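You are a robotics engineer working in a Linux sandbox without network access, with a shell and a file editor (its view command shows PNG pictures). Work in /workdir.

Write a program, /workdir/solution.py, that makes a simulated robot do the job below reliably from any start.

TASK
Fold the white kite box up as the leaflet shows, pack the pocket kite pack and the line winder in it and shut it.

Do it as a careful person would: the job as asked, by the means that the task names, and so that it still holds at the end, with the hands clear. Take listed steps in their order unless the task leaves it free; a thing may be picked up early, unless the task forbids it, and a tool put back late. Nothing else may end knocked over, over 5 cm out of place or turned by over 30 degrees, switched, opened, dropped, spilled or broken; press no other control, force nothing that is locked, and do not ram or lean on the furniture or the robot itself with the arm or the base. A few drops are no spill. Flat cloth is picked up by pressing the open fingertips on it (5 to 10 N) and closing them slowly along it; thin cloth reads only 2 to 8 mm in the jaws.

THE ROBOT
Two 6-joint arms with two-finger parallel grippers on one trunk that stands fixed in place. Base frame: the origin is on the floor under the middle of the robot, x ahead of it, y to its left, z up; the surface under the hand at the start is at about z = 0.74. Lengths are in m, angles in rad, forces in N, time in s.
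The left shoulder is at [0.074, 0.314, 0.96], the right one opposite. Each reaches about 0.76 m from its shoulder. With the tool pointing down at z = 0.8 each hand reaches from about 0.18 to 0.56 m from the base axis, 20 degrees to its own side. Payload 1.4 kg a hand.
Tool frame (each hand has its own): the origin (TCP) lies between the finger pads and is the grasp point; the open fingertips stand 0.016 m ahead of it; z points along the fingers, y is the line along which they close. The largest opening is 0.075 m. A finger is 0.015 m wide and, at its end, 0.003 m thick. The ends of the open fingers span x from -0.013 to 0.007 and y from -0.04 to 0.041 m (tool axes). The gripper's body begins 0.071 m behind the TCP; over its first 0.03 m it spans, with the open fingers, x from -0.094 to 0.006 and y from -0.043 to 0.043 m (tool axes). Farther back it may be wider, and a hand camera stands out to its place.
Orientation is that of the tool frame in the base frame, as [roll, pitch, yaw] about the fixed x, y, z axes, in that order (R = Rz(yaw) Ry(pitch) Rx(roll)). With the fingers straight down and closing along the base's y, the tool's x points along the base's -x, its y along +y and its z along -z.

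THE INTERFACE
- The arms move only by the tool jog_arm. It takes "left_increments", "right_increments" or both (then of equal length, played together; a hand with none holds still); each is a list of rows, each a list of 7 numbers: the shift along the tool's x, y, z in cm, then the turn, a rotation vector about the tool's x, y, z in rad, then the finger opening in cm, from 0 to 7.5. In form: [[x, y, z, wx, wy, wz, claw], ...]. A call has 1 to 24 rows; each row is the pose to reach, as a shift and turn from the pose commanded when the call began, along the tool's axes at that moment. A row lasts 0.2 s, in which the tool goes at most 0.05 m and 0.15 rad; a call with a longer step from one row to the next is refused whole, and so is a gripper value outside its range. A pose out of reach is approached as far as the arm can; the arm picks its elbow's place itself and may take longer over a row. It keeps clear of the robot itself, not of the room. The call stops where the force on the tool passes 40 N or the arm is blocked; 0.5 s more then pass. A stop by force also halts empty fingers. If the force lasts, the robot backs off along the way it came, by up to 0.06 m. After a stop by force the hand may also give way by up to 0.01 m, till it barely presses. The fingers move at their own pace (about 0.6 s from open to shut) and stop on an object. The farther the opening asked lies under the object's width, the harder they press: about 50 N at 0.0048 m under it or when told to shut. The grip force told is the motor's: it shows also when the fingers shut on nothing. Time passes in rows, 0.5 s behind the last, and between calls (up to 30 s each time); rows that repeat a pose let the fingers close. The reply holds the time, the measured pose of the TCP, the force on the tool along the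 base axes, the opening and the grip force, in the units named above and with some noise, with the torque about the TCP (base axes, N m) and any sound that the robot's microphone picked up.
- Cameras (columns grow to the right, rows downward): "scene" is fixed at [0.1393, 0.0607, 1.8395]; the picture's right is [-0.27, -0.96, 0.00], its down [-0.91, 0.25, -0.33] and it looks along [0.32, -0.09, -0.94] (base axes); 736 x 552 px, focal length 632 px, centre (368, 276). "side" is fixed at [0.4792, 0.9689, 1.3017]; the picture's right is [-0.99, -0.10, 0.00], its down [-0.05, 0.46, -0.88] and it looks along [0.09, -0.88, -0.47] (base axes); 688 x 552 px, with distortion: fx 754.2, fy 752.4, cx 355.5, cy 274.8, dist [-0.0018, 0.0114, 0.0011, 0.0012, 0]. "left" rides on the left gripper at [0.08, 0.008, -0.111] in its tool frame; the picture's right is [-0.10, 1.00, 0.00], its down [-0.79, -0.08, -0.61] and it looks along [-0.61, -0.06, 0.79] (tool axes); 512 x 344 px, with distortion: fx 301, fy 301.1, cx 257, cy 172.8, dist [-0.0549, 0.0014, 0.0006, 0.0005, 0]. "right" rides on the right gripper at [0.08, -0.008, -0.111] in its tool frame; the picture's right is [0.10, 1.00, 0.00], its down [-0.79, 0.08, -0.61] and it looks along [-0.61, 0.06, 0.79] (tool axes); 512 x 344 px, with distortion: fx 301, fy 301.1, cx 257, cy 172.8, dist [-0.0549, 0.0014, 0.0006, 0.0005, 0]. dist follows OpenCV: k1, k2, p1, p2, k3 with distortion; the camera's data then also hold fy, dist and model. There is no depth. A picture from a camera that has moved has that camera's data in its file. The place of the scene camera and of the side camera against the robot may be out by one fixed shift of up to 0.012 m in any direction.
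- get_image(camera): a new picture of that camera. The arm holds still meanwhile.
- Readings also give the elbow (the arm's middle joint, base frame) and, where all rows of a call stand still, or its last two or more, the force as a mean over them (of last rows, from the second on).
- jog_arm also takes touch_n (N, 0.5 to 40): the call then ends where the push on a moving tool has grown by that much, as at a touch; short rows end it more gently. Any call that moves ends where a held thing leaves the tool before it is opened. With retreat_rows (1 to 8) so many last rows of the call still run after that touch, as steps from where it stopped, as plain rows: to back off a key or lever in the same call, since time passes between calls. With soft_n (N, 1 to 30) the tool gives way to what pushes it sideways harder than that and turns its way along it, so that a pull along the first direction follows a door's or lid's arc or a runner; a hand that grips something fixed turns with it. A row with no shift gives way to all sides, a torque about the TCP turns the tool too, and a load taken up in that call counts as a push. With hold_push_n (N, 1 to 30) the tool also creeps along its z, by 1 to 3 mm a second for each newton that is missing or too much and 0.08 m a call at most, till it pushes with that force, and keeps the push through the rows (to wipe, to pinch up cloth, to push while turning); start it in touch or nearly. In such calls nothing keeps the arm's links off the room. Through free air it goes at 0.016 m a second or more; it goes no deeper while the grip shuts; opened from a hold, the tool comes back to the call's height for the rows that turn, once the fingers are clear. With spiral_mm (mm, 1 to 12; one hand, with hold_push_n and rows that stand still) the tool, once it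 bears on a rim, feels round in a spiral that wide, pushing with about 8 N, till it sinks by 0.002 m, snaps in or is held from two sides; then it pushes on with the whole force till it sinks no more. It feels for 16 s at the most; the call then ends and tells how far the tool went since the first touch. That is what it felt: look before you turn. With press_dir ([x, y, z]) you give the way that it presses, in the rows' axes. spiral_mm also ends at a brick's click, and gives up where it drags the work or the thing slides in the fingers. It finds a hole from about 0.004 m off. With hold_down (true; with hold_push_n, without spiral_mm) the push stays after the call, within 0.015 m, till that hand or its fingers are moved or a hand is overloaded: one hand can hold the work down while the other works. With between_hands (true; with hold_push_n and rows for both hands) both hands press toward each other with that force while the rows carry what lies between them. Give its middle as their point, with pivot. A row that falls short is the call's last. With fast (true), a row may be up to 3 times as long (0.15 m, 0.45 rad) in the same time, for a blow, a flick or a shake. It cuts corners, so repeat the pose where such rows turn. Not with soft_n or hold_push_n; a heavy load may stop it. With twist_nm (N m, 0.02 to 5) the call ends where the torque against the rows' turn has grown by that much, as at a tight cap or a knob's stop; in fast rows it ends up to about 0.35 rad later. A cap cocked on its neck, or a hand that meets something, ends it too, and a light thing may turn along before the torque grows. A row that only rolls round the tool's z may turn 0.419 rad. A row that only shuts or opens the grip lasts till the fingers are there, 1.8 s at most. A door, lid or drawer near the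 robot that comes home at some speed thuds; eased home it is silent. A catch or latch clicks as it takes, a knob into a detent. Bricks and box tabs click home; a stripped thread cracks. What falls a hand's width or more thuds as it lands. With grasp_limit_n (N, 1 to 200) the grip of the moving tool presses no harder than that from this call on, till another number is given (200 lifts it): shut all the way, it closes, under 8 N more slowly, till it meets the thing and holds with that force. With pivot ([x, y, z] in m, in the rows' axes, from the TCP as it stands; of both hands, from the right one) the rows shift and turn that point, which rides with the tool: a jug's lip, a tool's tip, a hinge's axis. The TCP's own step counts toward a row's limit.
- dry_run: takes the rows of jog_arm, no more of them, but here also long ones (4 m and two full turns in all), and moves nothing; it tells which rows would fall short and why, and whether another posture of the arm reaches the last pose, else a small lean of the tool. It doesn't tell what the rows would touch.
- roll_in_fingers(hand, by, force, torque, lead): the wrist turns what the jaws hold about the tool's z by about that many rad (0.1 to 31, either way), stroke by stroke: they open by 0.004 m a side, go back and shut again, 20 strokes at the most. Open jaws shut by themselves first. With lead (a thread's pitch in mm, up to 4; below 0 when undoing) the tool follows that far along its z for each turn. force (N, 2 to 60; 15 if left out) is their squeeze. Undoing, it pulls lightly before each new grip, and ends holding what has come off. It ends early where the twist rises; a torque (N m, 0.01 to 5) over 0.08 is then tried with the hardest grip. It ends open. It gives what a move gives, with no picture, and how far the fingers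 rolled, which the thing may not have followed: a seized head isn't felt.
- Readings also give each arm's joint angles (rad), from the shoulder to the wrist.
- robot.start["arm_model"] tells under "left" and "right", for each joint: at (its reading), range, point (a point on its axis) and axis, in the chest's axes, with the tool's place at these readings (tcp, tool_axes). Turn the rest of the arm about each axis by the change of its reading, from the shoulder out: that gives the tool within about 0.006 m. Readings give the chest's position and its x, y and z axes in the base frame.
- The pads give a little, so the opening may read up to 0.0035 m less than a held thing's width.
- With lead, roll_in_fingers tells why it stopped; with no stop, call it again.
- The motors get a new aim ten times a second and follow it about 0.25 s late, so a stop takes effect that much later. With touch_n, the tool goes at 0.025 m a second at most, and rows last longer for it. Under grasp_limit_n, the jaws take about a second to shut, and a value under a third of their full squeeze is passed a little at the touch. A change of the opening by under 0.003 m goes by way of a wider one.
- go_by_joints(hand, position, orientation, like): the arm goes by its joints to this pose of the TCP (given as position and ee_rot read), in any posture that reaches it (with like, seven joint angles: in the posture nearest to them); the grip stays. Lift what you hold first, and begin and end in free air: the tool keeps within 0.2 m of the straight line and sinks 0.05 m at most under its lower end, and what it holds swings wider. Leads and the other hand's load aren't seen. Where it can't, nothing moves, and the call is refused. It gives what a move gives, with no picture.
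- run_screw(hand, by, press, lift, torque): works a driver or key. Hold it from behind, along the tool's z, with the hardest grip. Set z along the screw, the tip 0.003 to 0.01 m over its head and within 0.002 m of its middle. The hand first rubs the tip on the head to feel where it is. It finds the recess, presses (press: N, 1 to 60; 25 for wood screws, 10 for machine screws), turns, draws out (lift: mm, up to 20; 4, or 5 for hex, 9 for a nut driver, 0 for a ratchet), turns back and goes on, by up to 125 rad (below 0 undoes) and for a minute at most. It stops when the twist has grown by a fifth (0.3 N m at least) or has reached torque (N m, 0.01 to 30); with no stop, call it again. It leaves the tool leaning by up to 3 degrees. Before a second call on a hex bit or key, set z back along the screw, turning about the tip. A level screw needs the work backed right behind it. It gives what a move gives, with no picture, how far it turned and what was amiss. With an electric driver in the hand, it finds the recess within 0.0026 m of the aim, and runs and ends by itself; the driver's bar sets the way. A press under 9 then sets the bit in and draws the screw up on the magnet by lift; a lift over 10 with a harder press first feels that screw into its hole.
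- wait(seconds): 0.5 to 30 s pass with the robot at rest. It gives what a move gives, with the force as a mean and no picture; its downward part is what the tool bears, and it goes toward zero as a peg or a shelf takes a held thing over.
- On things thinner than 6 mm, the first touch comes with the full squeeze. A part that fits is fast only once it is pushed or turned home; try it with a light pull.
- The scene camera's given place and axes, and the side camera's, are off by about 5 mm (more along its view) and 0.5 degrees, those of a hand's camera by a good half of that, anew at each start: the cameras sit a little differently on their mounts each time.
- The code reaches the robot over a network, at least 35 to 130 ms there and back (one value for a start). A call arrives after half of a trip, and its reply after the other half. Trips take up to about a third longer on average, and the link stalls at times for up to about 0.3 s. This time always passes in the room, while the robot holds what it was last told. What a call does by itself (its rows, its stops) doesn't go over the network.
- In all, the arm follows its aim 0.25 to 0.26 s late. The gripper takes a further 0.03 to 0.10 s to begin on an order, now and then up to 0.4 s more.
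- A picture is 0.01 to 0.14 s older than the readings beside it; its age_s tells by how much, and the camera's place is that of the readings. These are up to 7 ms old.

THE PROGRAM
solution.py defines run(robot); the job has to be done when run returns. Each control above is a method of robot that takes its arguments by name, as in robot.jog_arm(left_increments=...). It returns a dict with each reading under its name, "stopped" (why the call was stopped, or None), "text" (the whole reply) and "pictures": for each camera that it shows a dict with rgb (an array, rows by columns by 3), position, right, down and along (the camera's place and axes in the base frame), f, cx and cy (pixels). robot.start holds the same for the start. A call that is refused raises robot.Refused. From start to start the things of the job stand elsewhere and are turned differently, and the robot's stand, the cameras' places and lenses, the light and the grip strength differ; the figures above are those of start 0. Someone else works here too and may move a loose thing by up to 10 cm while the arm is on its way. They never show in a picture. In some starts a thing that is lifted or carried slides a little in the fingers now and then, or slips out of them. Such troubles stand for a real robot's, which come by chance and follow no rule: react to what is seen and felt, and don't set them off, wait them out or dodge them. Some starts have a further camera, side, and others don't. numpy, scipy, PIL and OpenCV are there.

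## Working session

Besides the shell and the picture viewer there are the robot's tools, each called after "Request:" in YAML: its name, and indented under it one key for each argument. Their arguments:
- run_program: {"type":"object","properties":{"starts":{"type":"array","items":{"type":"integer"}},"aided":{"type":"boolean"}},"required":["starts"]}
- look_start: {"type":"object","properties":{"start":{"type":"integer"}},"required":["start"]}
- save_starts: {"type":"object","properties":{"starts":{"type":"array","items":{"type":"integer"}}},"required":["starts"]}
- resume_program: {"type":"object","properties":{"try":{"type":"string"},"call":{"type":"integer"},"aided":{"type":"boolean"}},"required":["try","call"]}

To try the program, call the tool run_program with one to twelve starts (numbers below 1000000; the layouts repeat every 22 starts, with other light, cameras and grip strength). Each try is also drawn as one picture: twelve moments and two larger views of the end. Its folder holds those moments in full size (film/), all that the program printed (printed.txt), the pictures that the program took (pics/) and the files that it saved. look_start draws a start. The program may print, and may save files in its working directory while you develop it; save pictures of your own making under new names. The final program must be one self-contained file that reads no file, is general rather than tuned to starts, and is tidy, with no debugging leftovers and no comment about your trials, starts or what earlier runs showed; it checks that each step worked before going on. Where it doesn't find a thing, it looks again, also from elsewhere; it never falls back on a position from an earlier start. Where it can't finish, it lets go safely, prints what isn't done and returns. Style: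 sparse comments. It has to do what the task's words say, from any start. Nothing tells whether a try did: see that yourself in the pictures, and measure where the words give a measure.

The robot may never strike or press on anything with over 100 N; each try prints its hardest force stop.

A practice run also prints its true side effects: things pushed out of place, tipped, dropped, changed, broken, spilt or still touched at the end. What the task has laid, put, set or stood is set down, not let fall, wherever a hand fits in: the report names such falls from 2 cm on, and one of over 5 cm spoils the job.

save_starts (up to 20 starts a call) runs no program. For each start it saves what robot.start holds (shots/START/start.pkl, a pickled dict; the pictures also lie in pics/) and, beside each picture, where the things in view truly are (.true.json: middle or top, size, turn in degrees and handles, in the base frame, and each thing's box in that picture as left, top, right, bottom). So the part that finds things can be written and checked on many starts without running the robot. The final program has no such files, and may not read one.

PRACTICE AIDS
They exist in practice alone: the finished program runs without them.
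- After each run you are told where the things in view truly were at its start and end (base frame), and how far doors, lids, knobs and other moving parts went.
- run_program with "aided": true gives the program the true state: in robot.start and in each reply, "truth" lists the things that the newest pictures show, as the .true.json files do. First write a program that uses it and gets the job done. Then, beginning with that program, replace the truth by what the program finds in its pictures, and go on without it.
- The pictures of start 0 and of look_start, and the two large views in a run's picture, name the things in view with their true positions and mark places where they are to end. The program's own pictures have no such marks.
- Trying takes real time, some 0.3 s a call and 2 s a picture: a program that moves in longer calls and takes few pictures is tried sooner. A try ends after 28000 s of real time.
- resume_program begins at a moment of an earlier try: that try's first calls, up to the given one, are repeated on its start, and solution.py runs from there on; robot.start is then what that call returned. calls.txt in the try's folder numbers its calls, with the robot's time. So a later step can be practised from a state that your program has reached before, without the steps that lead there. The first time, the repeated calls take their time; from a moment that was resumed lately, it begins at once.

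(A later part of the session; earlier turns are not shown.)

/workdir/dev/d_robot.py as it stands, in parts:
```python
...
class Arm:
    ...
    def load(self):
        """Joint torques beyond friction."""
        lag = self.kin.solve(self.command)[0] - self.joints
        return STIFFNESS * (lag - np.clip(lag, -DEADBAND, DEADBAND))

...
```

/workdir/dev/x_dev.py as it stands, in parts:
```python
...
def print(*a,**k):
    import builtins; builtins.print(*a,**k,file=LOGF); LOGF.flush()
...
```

View /workdir/runs/060_start11/film.png

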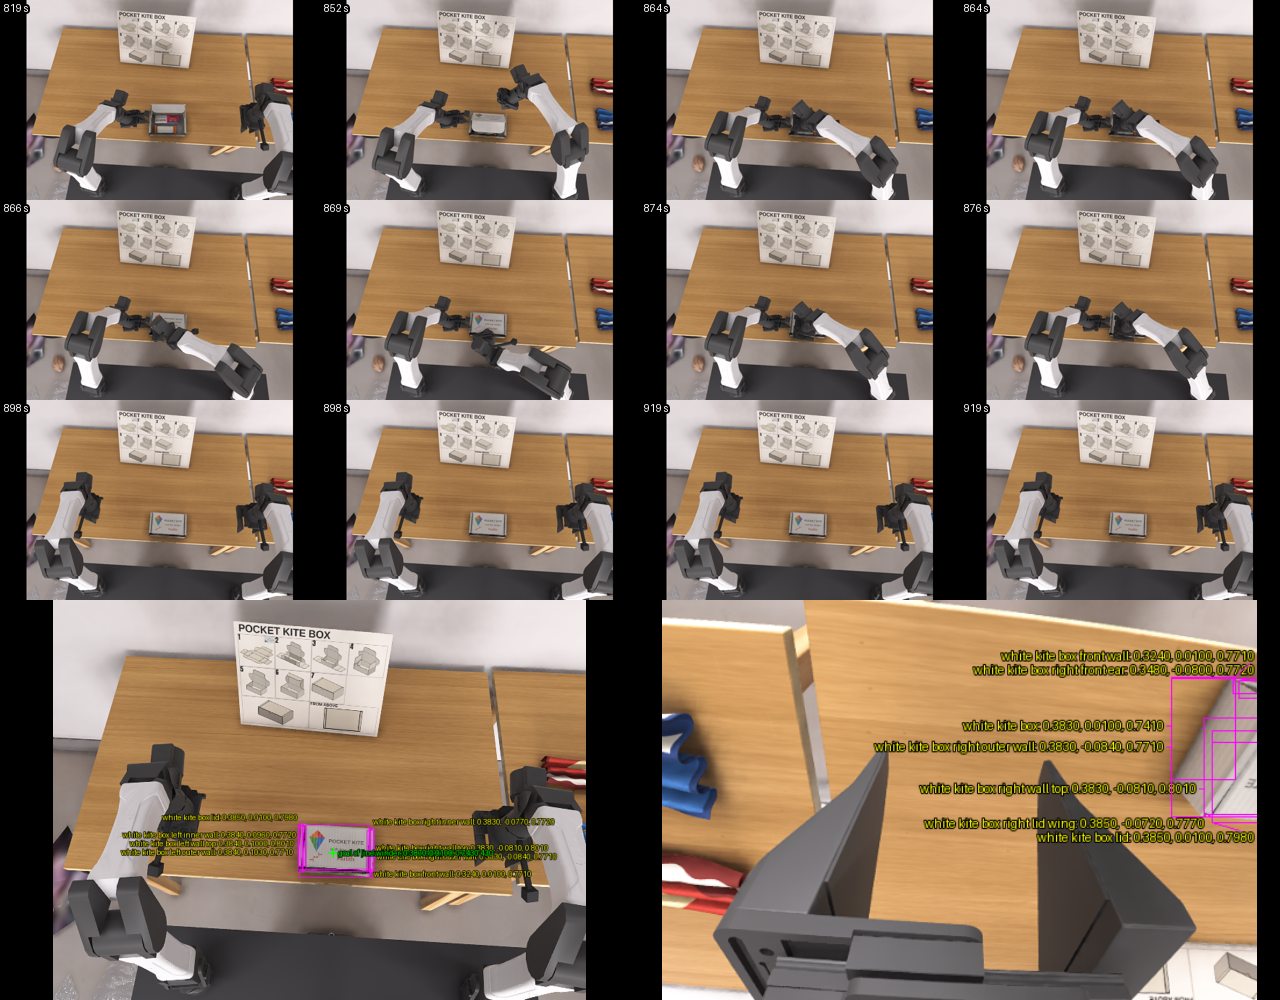

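```bash
cd /workdir; cat dev/t_cal.py dev/t_cal2.py dev/t_cal3.py; cat runs/060_start11/pics/630_side.json | head -c 900; ls runs/010_start11 runs/010_start17; ls runs | head -80 | tr '\n' ' '; du -sh runs
```

```text
import pickle,sys,time
for f in ('a_geo','b_model','c_fit'): exec(open(f'/workdir/dev/{f}.py').read())
from scipy.optimize import least_squares
np.set_printoptions(precision=1,suppress=True,linewidth=170)
def reading(r,h): return pose(Rotation.from_euler('xyz',r[h+'_ee_rot']).as_matrix(),1000*np.array(r[h+'_position']))
def fit(P,Tb,Tt):
    sel=RIM_ACROSS<0
    X=apply(Tb,RIM_POINT[sel]+vec(0,0,3)); N=RIM_NORMAL[sel]@Tb[:3,:3].T; slot=RIM_SLOT[sel]
    for hl in gripper_hulls(0): paint_hull(P.hidden,P,apply(inverse(P.T)@Tt,hl))
    P.hidden=cv2.dilate(P.hidden,np.ones((9,9),'u1'))
    M=(P.card.astype('f4')-P.wood)*(1-P.hidden); M=cv2.GaussianBlur(M,(0,0),2); M[[0,-1]]=0; M[:,[0,-1]]=0
    a=apply(inverse(P.T),np.vstack([(X-4*N)[~slot][::2],(X+4*N)[~slot][::2]])); n=len(a)//2
    G=np.radians([(i,j,k) for i in np.arange(-9,9.1,1) for j in np.arange(-9,9.1,1) for k in (-6,-3,0,3,6)])
    Rs=Rotation.from_rotvec(G).as_matrix()
    v=sample(M,P.pixels(a@Rs)); sc=v[:,:n].sum(1)-v[:,n:].sum(1)
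    T=P.T@pose(Rs[sc.argmax()])
    for rng in (14,10,6,4,3,3):
        px=P.project(X,T); nn=P.project(X+N,T)-px; tt=P.project(X+np.cross(N,EZ),T)-px
        m=np.column_stack([tt[:,1],-tt[:,0]]); m/=np.linalg.norm(m,axis=1)[:,None]; m*=np.sign((m*nn).sum(1))[:,None]
        s=np.arange(-rng-1,rng+1.01,.5); line=px[:,None]+s[None,:,None]*m[:,None]
        ok=(sample(P.hidden.astype('f4'),line).max(1)==0)&(line.min((1,2))>2)&(line[...,0].max(1)<P.size[0]-3)&(line[...,1].max(1)<P.size[1]-3)
        B=np.exp(sample(P.blue,line)); g=(B[:,:-4]-B[:,4:])/B.max(1)[:,None]; s2=s[2:-2]
        k=(g*(1-.3*(s2/rng)**2)).argmax(1); k=np.clip(k,1,len(s2)-2); I=np.arange(len(k))
        d=s2[k]+.25*(g[I,k+1]-g[I,k-1])/np.maximum(2*g[I,k]-g[I,k+1]-g[I,k-1],1e-3).clip(1e-3); ok&=g[I,k]>.15
        d=np.clip(d,s2[k]-.5,s2[k]+.5)
        tgt=px+d[:,None]*m
        mk=lambda x: P.T@pose(rotvec(x[:3]/100),x[3:])
        D=inverse(P.T)@T; x0=np.r_[log_rot(D[:3,:3])*100,D[:3,3]]
        r=least_squares(lambda x:np.r_[((P.project(X[ok],mk(x))-tgt[ok])*m[ok]).sum(1),x/50],x0,loss='cauchy',f_scale=rng/5)
        T=mk(r.x)
    cov=np.linalg.inv(r.jac.T@r.jac)
    return T,int((np.abs(r.fun[:-6])<1).sum()),int(ok.sum()),np.median(np.abs(r.fun[:-6])) if ok.sum() else 9,cov,X
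if __name__=='__main__':
  for run in sys.argv[1:]:
    st,data=pickle.load(open(f'/workdir/runs/{run}/data.pkl','rb'))
    t=[x for x in st['truth'] if x['name']=='white kite box'][0]
    Tb=pose(turn(EZ,t['yaw']),(t['centre'][0]*1000,t['centre'][1]*1000,740)); out=[];ims=[]
    for h,r,p in data:
        P=Picture(p); colour_maps(P); Tt=reading(r,h)
        T,n,m,med,cov,X=fit(P,Tb,Tt)
        Ttrue=T@inverse(P.T)@Tt
        out.append((h,r,P.T,T,n,m,med,cov))
        if len(out)%4==0: print(h,n,m,round(med,2),'dp',Ttrue[:3,3]-Tt[:3,3],'dr',np.degrees(log_rot(Tt[:3,:3].T@Ttrue[:3,:3])),np.sqrt(np.diag(cov))[3:])
        im=P.rgb[...,::-1].copy(); im[P.hidden>0]//=2
        for x in P.project(X,T): cv2.circle(im,tuple(np.round(x*8).astype(int).tolist()),8,(0,0,255),-1,cv2.LINE_AA,3)
        ims.append(im)
    pickle.dump((st,out),open(f'/workdir/runs/{run}/fit.pkl','wb'))
  ims=ims[::7]; cv2.imwrite('/workdir/v/a.png',np.vstack([np.hstack(ims[:3]),np.hstack(ims[3:6])]))
import pickle,sys,time
for f in ('a_geo',): exec(open(f'/workdir/dev/{f}.py').read())
from scipy.optimize import least_squares
np.set_printoptions(precision=2,suppress=True,linewidth=170)
def reading(r,h): return pose(Rotation.from_euler('xyz',r[h+'_ee_rot']).as_matrix(),1000*np.array(r[h+'_position']))
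def torque(K,q):
    L=K.links(q); T=L[-1]@K.home
    ms=[(1,1.47,(K.points[1]+K.points[2])/2),(2,0.98,(K.points[2]+K.points[3])/2),(3,.47,K.wrist+vec(-20,0,-20)),(4,.4,K.wrist),(5,.7,apply(K.home,(-40,0,-90)))]
    tau=np.zeros(6)
    for j in range(6):
        a=L[j][:3,:3]@K.axes[j]; p=apply(L[j],K.points[j])
        for i,m,c in ms:
            if i>=j: tau[j]+=a@np.cross(apply(L[i],c)-p,-EZ*m*9.81)/1000
    return tau
for run in sys.argv[1:]:
    st,out=pickle.load(open(f'/workdir/runs/{run}/fit.pkl','rb'))
    for h in HANDS:
        K=Kinematics(st,h)
        D=[o for o in out if o[0]==h and o[4]>100 and o[6]<.35]
        Q=[np.array(o[1][h+'_joint angles'])[K.JOINTS] for o in D]; TAU=[torque(K,q) for q in Q]
        F=[inverse(K.tool(q))@o[2] for q,o in zip(Q,D)]
        Ls=[np.linalg.cholesky(np.linalg.inv(o[7]*.1+np.diag([.1**2]*3+[.3**2]*3))).T for o in D]
        for mode in (0,1,2,3):
            def res(x,raw=False):
                rr=[]
                B=pose(None,(x[12],x[13],0))@about(vec(430,80,740),EZ,x[14])
                for q,tau,f,o,L in zip(Q,TAU,F,D,Ls):
                    dq=x[:6].copy()
                    if mode in(1,3): dq+=x[15:21]*tau
                    if mode>=2: dq+=x[21:27]*np.tanh(tau/.05)
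                    T=K.tool(q+np.radians(dq))@f@pose(rotvec(np.radians(x[6:9])),x[9:12])
                    E=inverse(B@o[3])@T
                    if raw:
                        tipc=apply(inverse(f),(0,0,16)); rr.append(apply(T,tipc)-apply(B@o[3],tipc))
                    else: rr.append(L@np.r_[log_rot(E[:3,:3])*100,E[:3,3]])
                if raw: return np.array(rr)
                return np.r_[np.concatenate(rr),x[:6]/3,x[6:9]/.3,x[9:12]/3,x[12:15]/.4,x[15:]/2]
            r=least_squares(res,np.zeros(27),loss='soft_l1')
            print(run,h,len(D),mode,'cost %.0f'%r.cost,'tip rms',res(r.x,True).std(0),'off',r.x[:6],'cam',r.x[6:12])
            if mode: print('      comp',r.x[15:21],'lash',r.x[21:])
print(np.array(TAU)[:6])
import pickle,sys,time
for f in ('a_geo','d_robot'): exec(open(f'/workdir/dev/{f}.py').read())
from scipy.optimize import least_squares
np.set_printoptions(precision=2,suppress=True,linewidth=170)
for run in sys.argv[1:]:
    st,out=pickle.load(open(f'/workdir/runs/{run}/fit.pkl','rb'))
    for h in HANDS:
        A=Arm(st,h); D=[o for o in out if o[0]==h and o[4]>100 and o[6]<.35]
        Q=[]
        for o in D: A.read(o[1]); Q.append(A.joints)
        Ls=[np.linalg.cholesky(np.linalg.inv(o[7]*.1+np.diag([.1**2]*3+[.3**2]*3))).T for o in D]
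        def res(x):
            rr=[]
            for q,o,L in zip(Q,D,Ls):
                E=inverse(o[3])@A.correction(q,np.radians(x[:6]))@o[2]@pose(rotvec(np.radians(x[6:9])),x[9:12])
                rr.append(L@np.r_[log_rot(E[:3,:3])*100,E[:3,3]])
            return np.r_[np.concatenate(rr),x[:6]/3,x[6:9]/.3,x[9:12]/3]
        r=least_squares(res,np.zeros(12),loss='soft_l1'); print(run,h,round(r.cost),r.x[:6].round(2).tolist(),r.x[6:])
{"position": [-0.1526, 0.8189, 1.0888], "right": [-0.7626, -0.6469, 0.0], "down": [-0.1607, 0.1894, -0.9686], "along": [0.6266, -0.7386, -0.2484], "f": 754.2, "cx": 355.5, "cy": 274.8, "fy": 752.4, "dist": [-0.0018, 0.0114, 0.0011, 0.0012, 0], "model": "radial", "age_s": 0.106}runs/010_start11:
calls.txt
data.pkl
film
film.png
fit.pkl
pics
printed.txt
solution.py

runs/010_start17:
calls.txt
data.pkl
film
film.png
fit.pkl
pics
printed.txt
solution.py
003_start11 004_start11 005_start11 006_start11 007_start11 008_start11 009_start11 010_start11 010_start17 011_start11 012_start11 013_start11 014_start11 015_start11 016_start11 017_start11 018_start11 019_start11 020_start11 021_start11 022_start11 023_start11 024_start11 025_start11 026_start11 027_start11 028_start11 029_start11 030_start11 031_start11 032_start11 033_start11 034_start11 035_start11 036_start11 037_start11 038_start11 039_start11 040_start11 041_start11 042_start11 043_start11 044_start11 045_start11 046_start11 047_start11 048_start11 049_start11 050_start11 051_start11 052_start11 053_start11 054_start11 055_start11 056_start11 057_start11 058_start11 059_start11 060_start11 776M	runs
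```

```bash
cd /workdir; python3 - <<'EOF'
import pickle,json,numpy as np
for n in range(22):
    s=pickle.load(open(f'shots/{n}/start.pkl','rb'))
    import glob
    t=json.load(open(glob.glob(f'shots/{n}/**/*scene.true.json',recursive=True)[0]))
    t=t if isinstance(t,list) else t.get('things',t)
    d={x['name']:x for x in t}
    f=lambda k: (np.round(np.array(d[k]['centre'])*1000).astype(int).tolist(),d[k]['yaw']) if k in d else None
    p=s['pictures']
    print(n,f('white kite box'),f('pocket kite pack'),f('line winder'),'cam',np.round(np.array(p['scene']['position'])*1000).astype(int).tolist(),round(p['scene']['f']),p['scene']['rgb'].shape[:2],'side' if 'side' in p else '',np.round(np.array(p['side']['position'])*1000).astype(int).tolist() if 'side' in p else '', np.round(s['chest position'],3).tolist())
EOF
```

```text
0 ([506, 100, 741], 160.0) ([525, 366, 749], 16.0) ([544, -248, 748], 11.0) cam [139, 61, 1840] 632 (552, 736) side [479, 969, 1302] [0.0, -0.0, 0.96]
1 ([491, 3, 741], 115.0) ([455, 335, 749], 33.0) ([341, -370, 748], -158.0) cam [555, 45, 1854] 538 (552, 736) side [110, -1198, 1343] [-0.0, 0.0, 0.96]
2 ([501, 173, 741], -176.0) ([381, 382, 749], -129.0) ([360, -264, 748], -124.0) cam [215, 47, 1785] 739 (552, 736) side [237, -776, 1166] [0.0, 0.0, 0.96]
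3 ([471, -64, 741], -148.0) ([539, 297, 749], -88.0) ([600, -403, 748], -120.0) cam [193, -290, 2170] 758 (552, 736) side [351, -966, 1061] [0.0, 0.0, 0.96]
4 ([513, 78, 741], 20.0) ([412, 502, 749], 44.0) ([557, -159, 748], 125.0) cam [140, -138, 1814] 562 (552, 736) side [22, 913, 1145] [0.0, -0.0, 0.96]
5 ([469, -62, 741], 14.0) ([368, 363, 749], -12.0) ([439, -333, 748], -47.0) cam [102, 56, 1775] 685 (552, 736) side [-1, -1107, 1355] [-0.0, -0.0, 0.96]
6 ([448, -10, 741], -98.0) ([464, 352, 749], 8.0) ([512, -401, 748], -127.0) cam [-13, 71, 2114] 758 (552, 736) side [-71, 756, 1056] [0.0, -0.0, 0.96]
7 ([418, 80, 741], -43.0) ([583, 446, 749], 68.0) ([431, -178, 748], -129.0) cam [269, 234, 1814] 602 (552, 736) side [275, -677, 1214] [0.0, -0.0, 0.96]
8 ([460, -92, 741], -180.0) ([373, 300, 749], 114.0) ([396, -495, 748], -19.0) cam [241, -284, 1833] 460 (552, 736) side [-85, -852, 1156] [0.0, 0.0, 0.96]
9 ([503, 64, 741], 177.0) ([536, 404, 749], -58.0) ([378, -269, 748], -20.0) cam [276, 27, 1825] 633 (552, 736) side [245, -723, 1236] [0.0, 0.0, 0.96]
10 ([371, 7, 741], -63.0) ([413, 308, 749], 164.0) ([348, -284, 748], 105.0) cam [166, -97, 1792] 620 (552, 736) side [267, -830, 1093] [0.0, -0.0, 0.96]
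11 ([427, 127, 741], -88.0) ([482, 465, 749], -140.0) ([510, -203, 748], 90.0) cam [100, 41, 1814] 563 (552, 736) side [-153, 819, 1089] [-0.0, 0.0, 0.96]
12 ([419, 295, 741], -152.0) ([415, 524, 749], 44.0) ([345, -173, 748], 155.0) cam [236, 145, 1830] 578 (552, 736) side [-65, 853, 1258] [-0.0, -0.0, 0.96]
13 ([485, 25, 741], 130.0) ([427, 367, 749], -148.0) ([558, -254, 748], 64.0) cam [344, -200, 1806] 597 (552, 736) side [-3, 680, 1285] [0.0, 0.0, 0.96]
14 ([373, -82, 741], -105.0) ([343, 305, 749], -106.0) ([399, -467, 748], 33.0) cam [710, -55, 1802] 617 (552, 736) side [356, -946, 1235] [-0.0, 0.0, 0.96]
15 ([482, 181, 741], 140.0) ([366, 438, 749], 138.0) ([357, -232, 748], 23.0) cam [96, 322, 2111] 638 (552, 736) side [144, -732, 1087] [0.0, 0.0, 0.96]
16 ([547, 225, 741], 39.0) ([468, 566, 749], -91.0) ([476, -37, 748], 26.0) cam [280, 24, 1854] 634 (552, 736) side [-112, 855, 1116] [0.0, -0.0, 0.96]
17 ([438, 38, 741], -101.0) ([354, 299, 749], -7.0) ([361, -249, 748], 6.0) cam [759, 41, 1722] 589 (552, 736) side [225, -804, 1090] [-0.0, 0.0, 0.96]
18 ([372, 39, 741], -79.0) ([340, 377, 749], -138.0) ([373, -349, 748], 50.0) cam [224, 3, 1840] 583 (552, 736) side [260, 929, 1082] [0.0, -0.0, 0.96]
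19 ([400, 71, 741], -100.0) ([545, 327, 749], -54.0) ([465, -258, 748], -38.0) cam [240, 78, 1837] 563 (552, 736) side [-54, 1200, 1129] [-0.0, 0.0, 0.96]
20 ([532, 29, 741], 152.0) ([459, 449, 749], -67.0) ([393, -350, 748], -110.0) cam [288, -87, 1838] 643 (552, 736) side [-13, -690, 1241] [0.0, 0.0, 0.96]
21 ([518, 19, 741], 36.0) ([522, 489, 749], 27.0) ([644, -304, 748], 152.0) cam [244, 36, 1868] 547 (552, 736) side [-36, 829, 1128] [0.0, -0.0, 0.96]
```

```bash
cd /workdir; python3 - <<'EOF'
import pickle,cv2,numpy as np
ims=[]
for n in (0,1,3,4,8,12,14,16,17):
    s=pickle.load(open(f'shots/{n}/start.pkl','rb')); im=np.ascontiguousarray(s['pictures']['scene']['rgb'][...,::-1]); cv2.putText(im,str(n),(5,25),0,1,(0,0,255),2); ims.append(cv2.resize(im,(600,450),interpolation=cv2.INTER_AREA))
cv2.imwrite('v/a.png',np.vstack([np.hstack(ims[i:i+3]) for i in (0,3,6)]))
EOF
```

```text
(no output)
```

View /workdir/v/a.png

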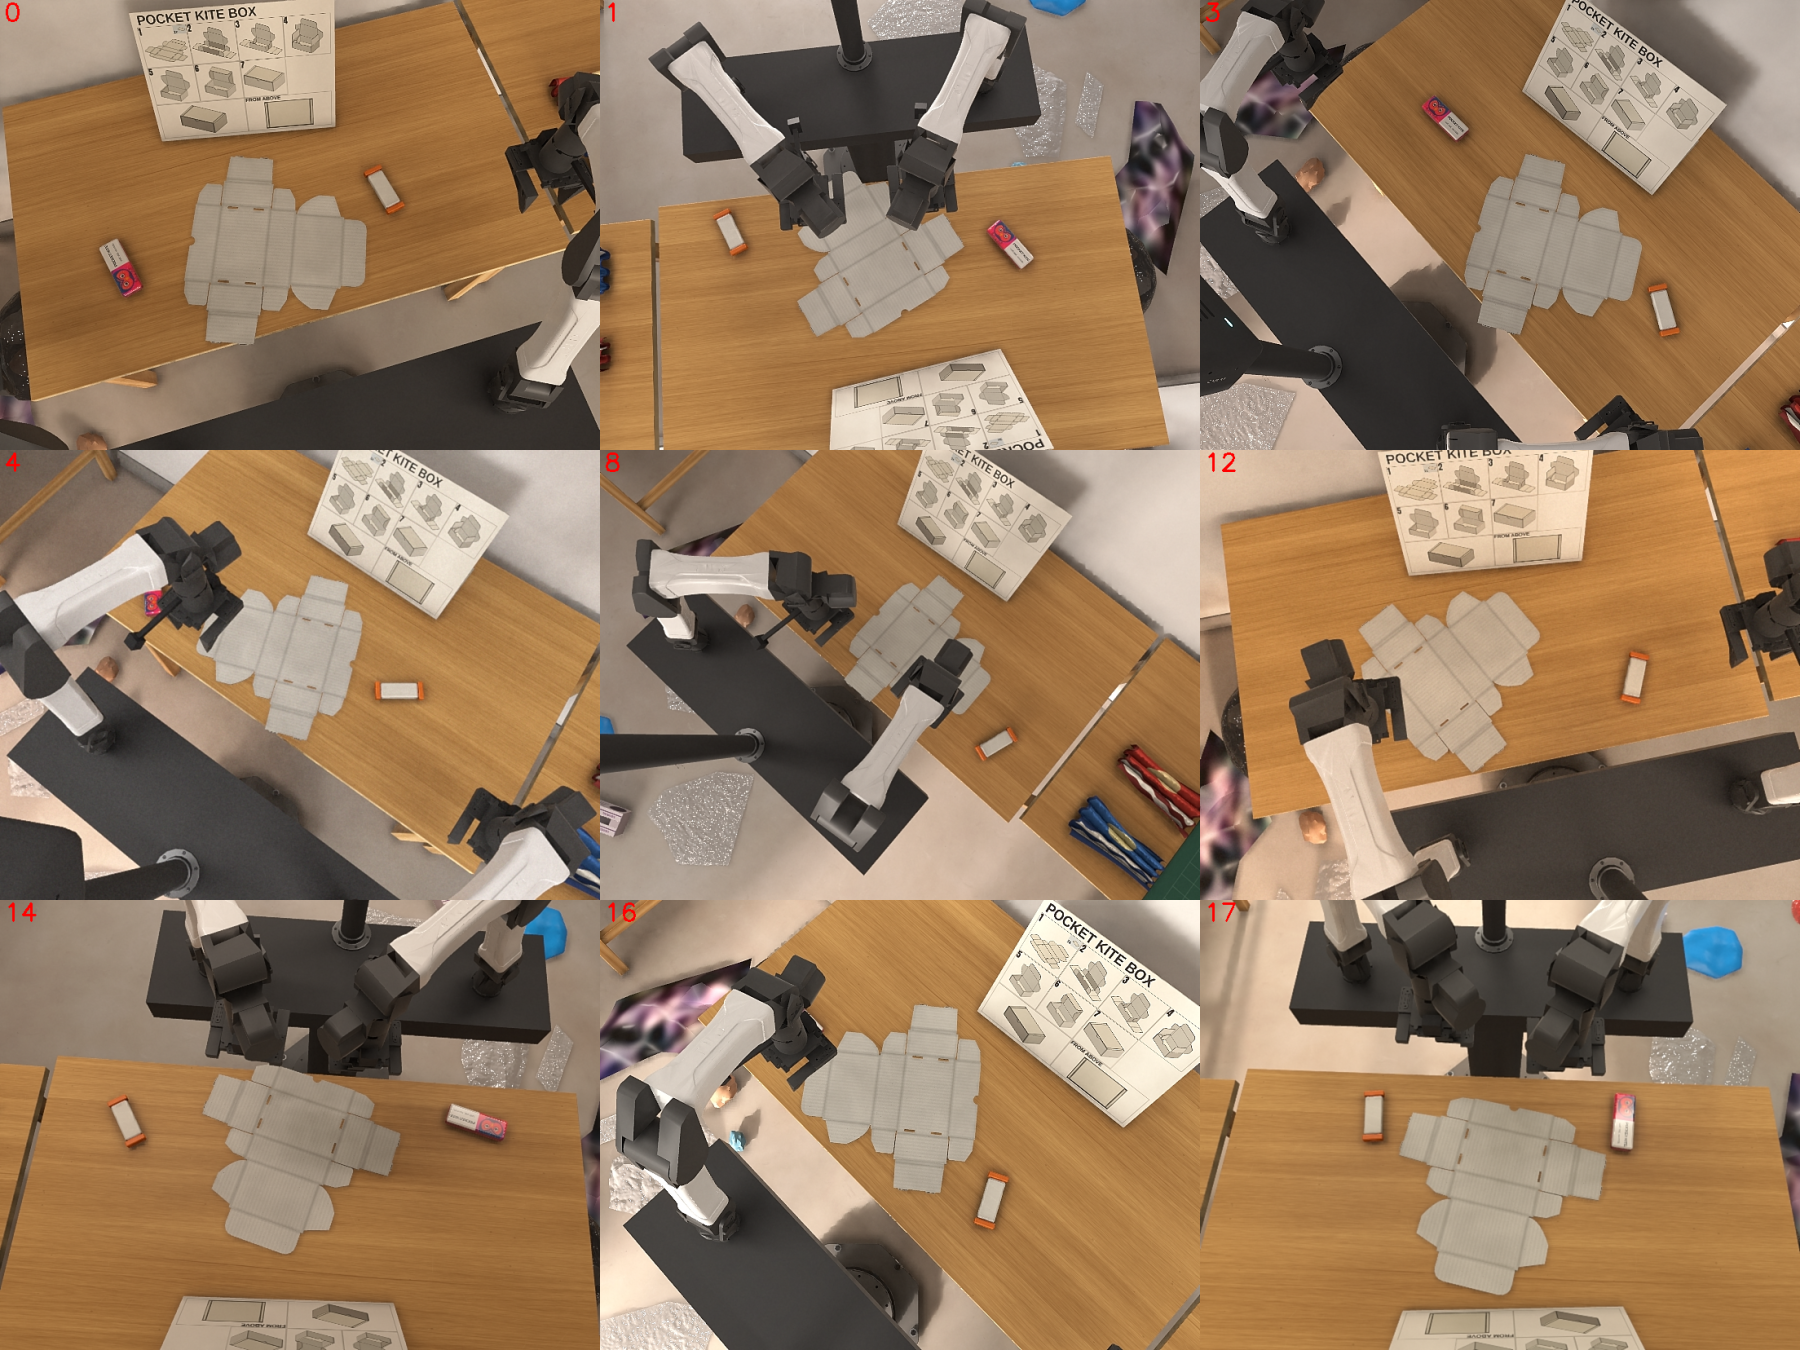

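```bash
cd /workdir; for r in 031 033 039 046 047 058; do ls runs/${r}_start11/pics/*scene.png | tail -1; done; python3 - <<'EOF'
import cv2,glob,numpy as np
ims=[]
for r in '031 033 039 046 047 058'.split():
    f=sorted(glob.glob(f'runs/{r}_start11/pics/*scene.png'))[-1]
    im=cv2.imread(f)[190:400,270:550]; ims.append(cv2.resize(im,None,fx=2.2,fy=2.2,interpolation=cv2.INTER_CUBIC))
cv2.imwrite('v/a.png',np.vstack([np.hstack(ims[i:i+3]) for i in (0,3)]))
EOF
```

```text
runs/031_start11/pics/171_scene.png
runs/033_start11/pics/247_scene.png
runs/039_start11/pics/309_scene.png
runs/046_start11/pics/436_scene.png
runs/047_start11/pics/476_scene.png
runs/058_start11/pics/565_scene.png
```

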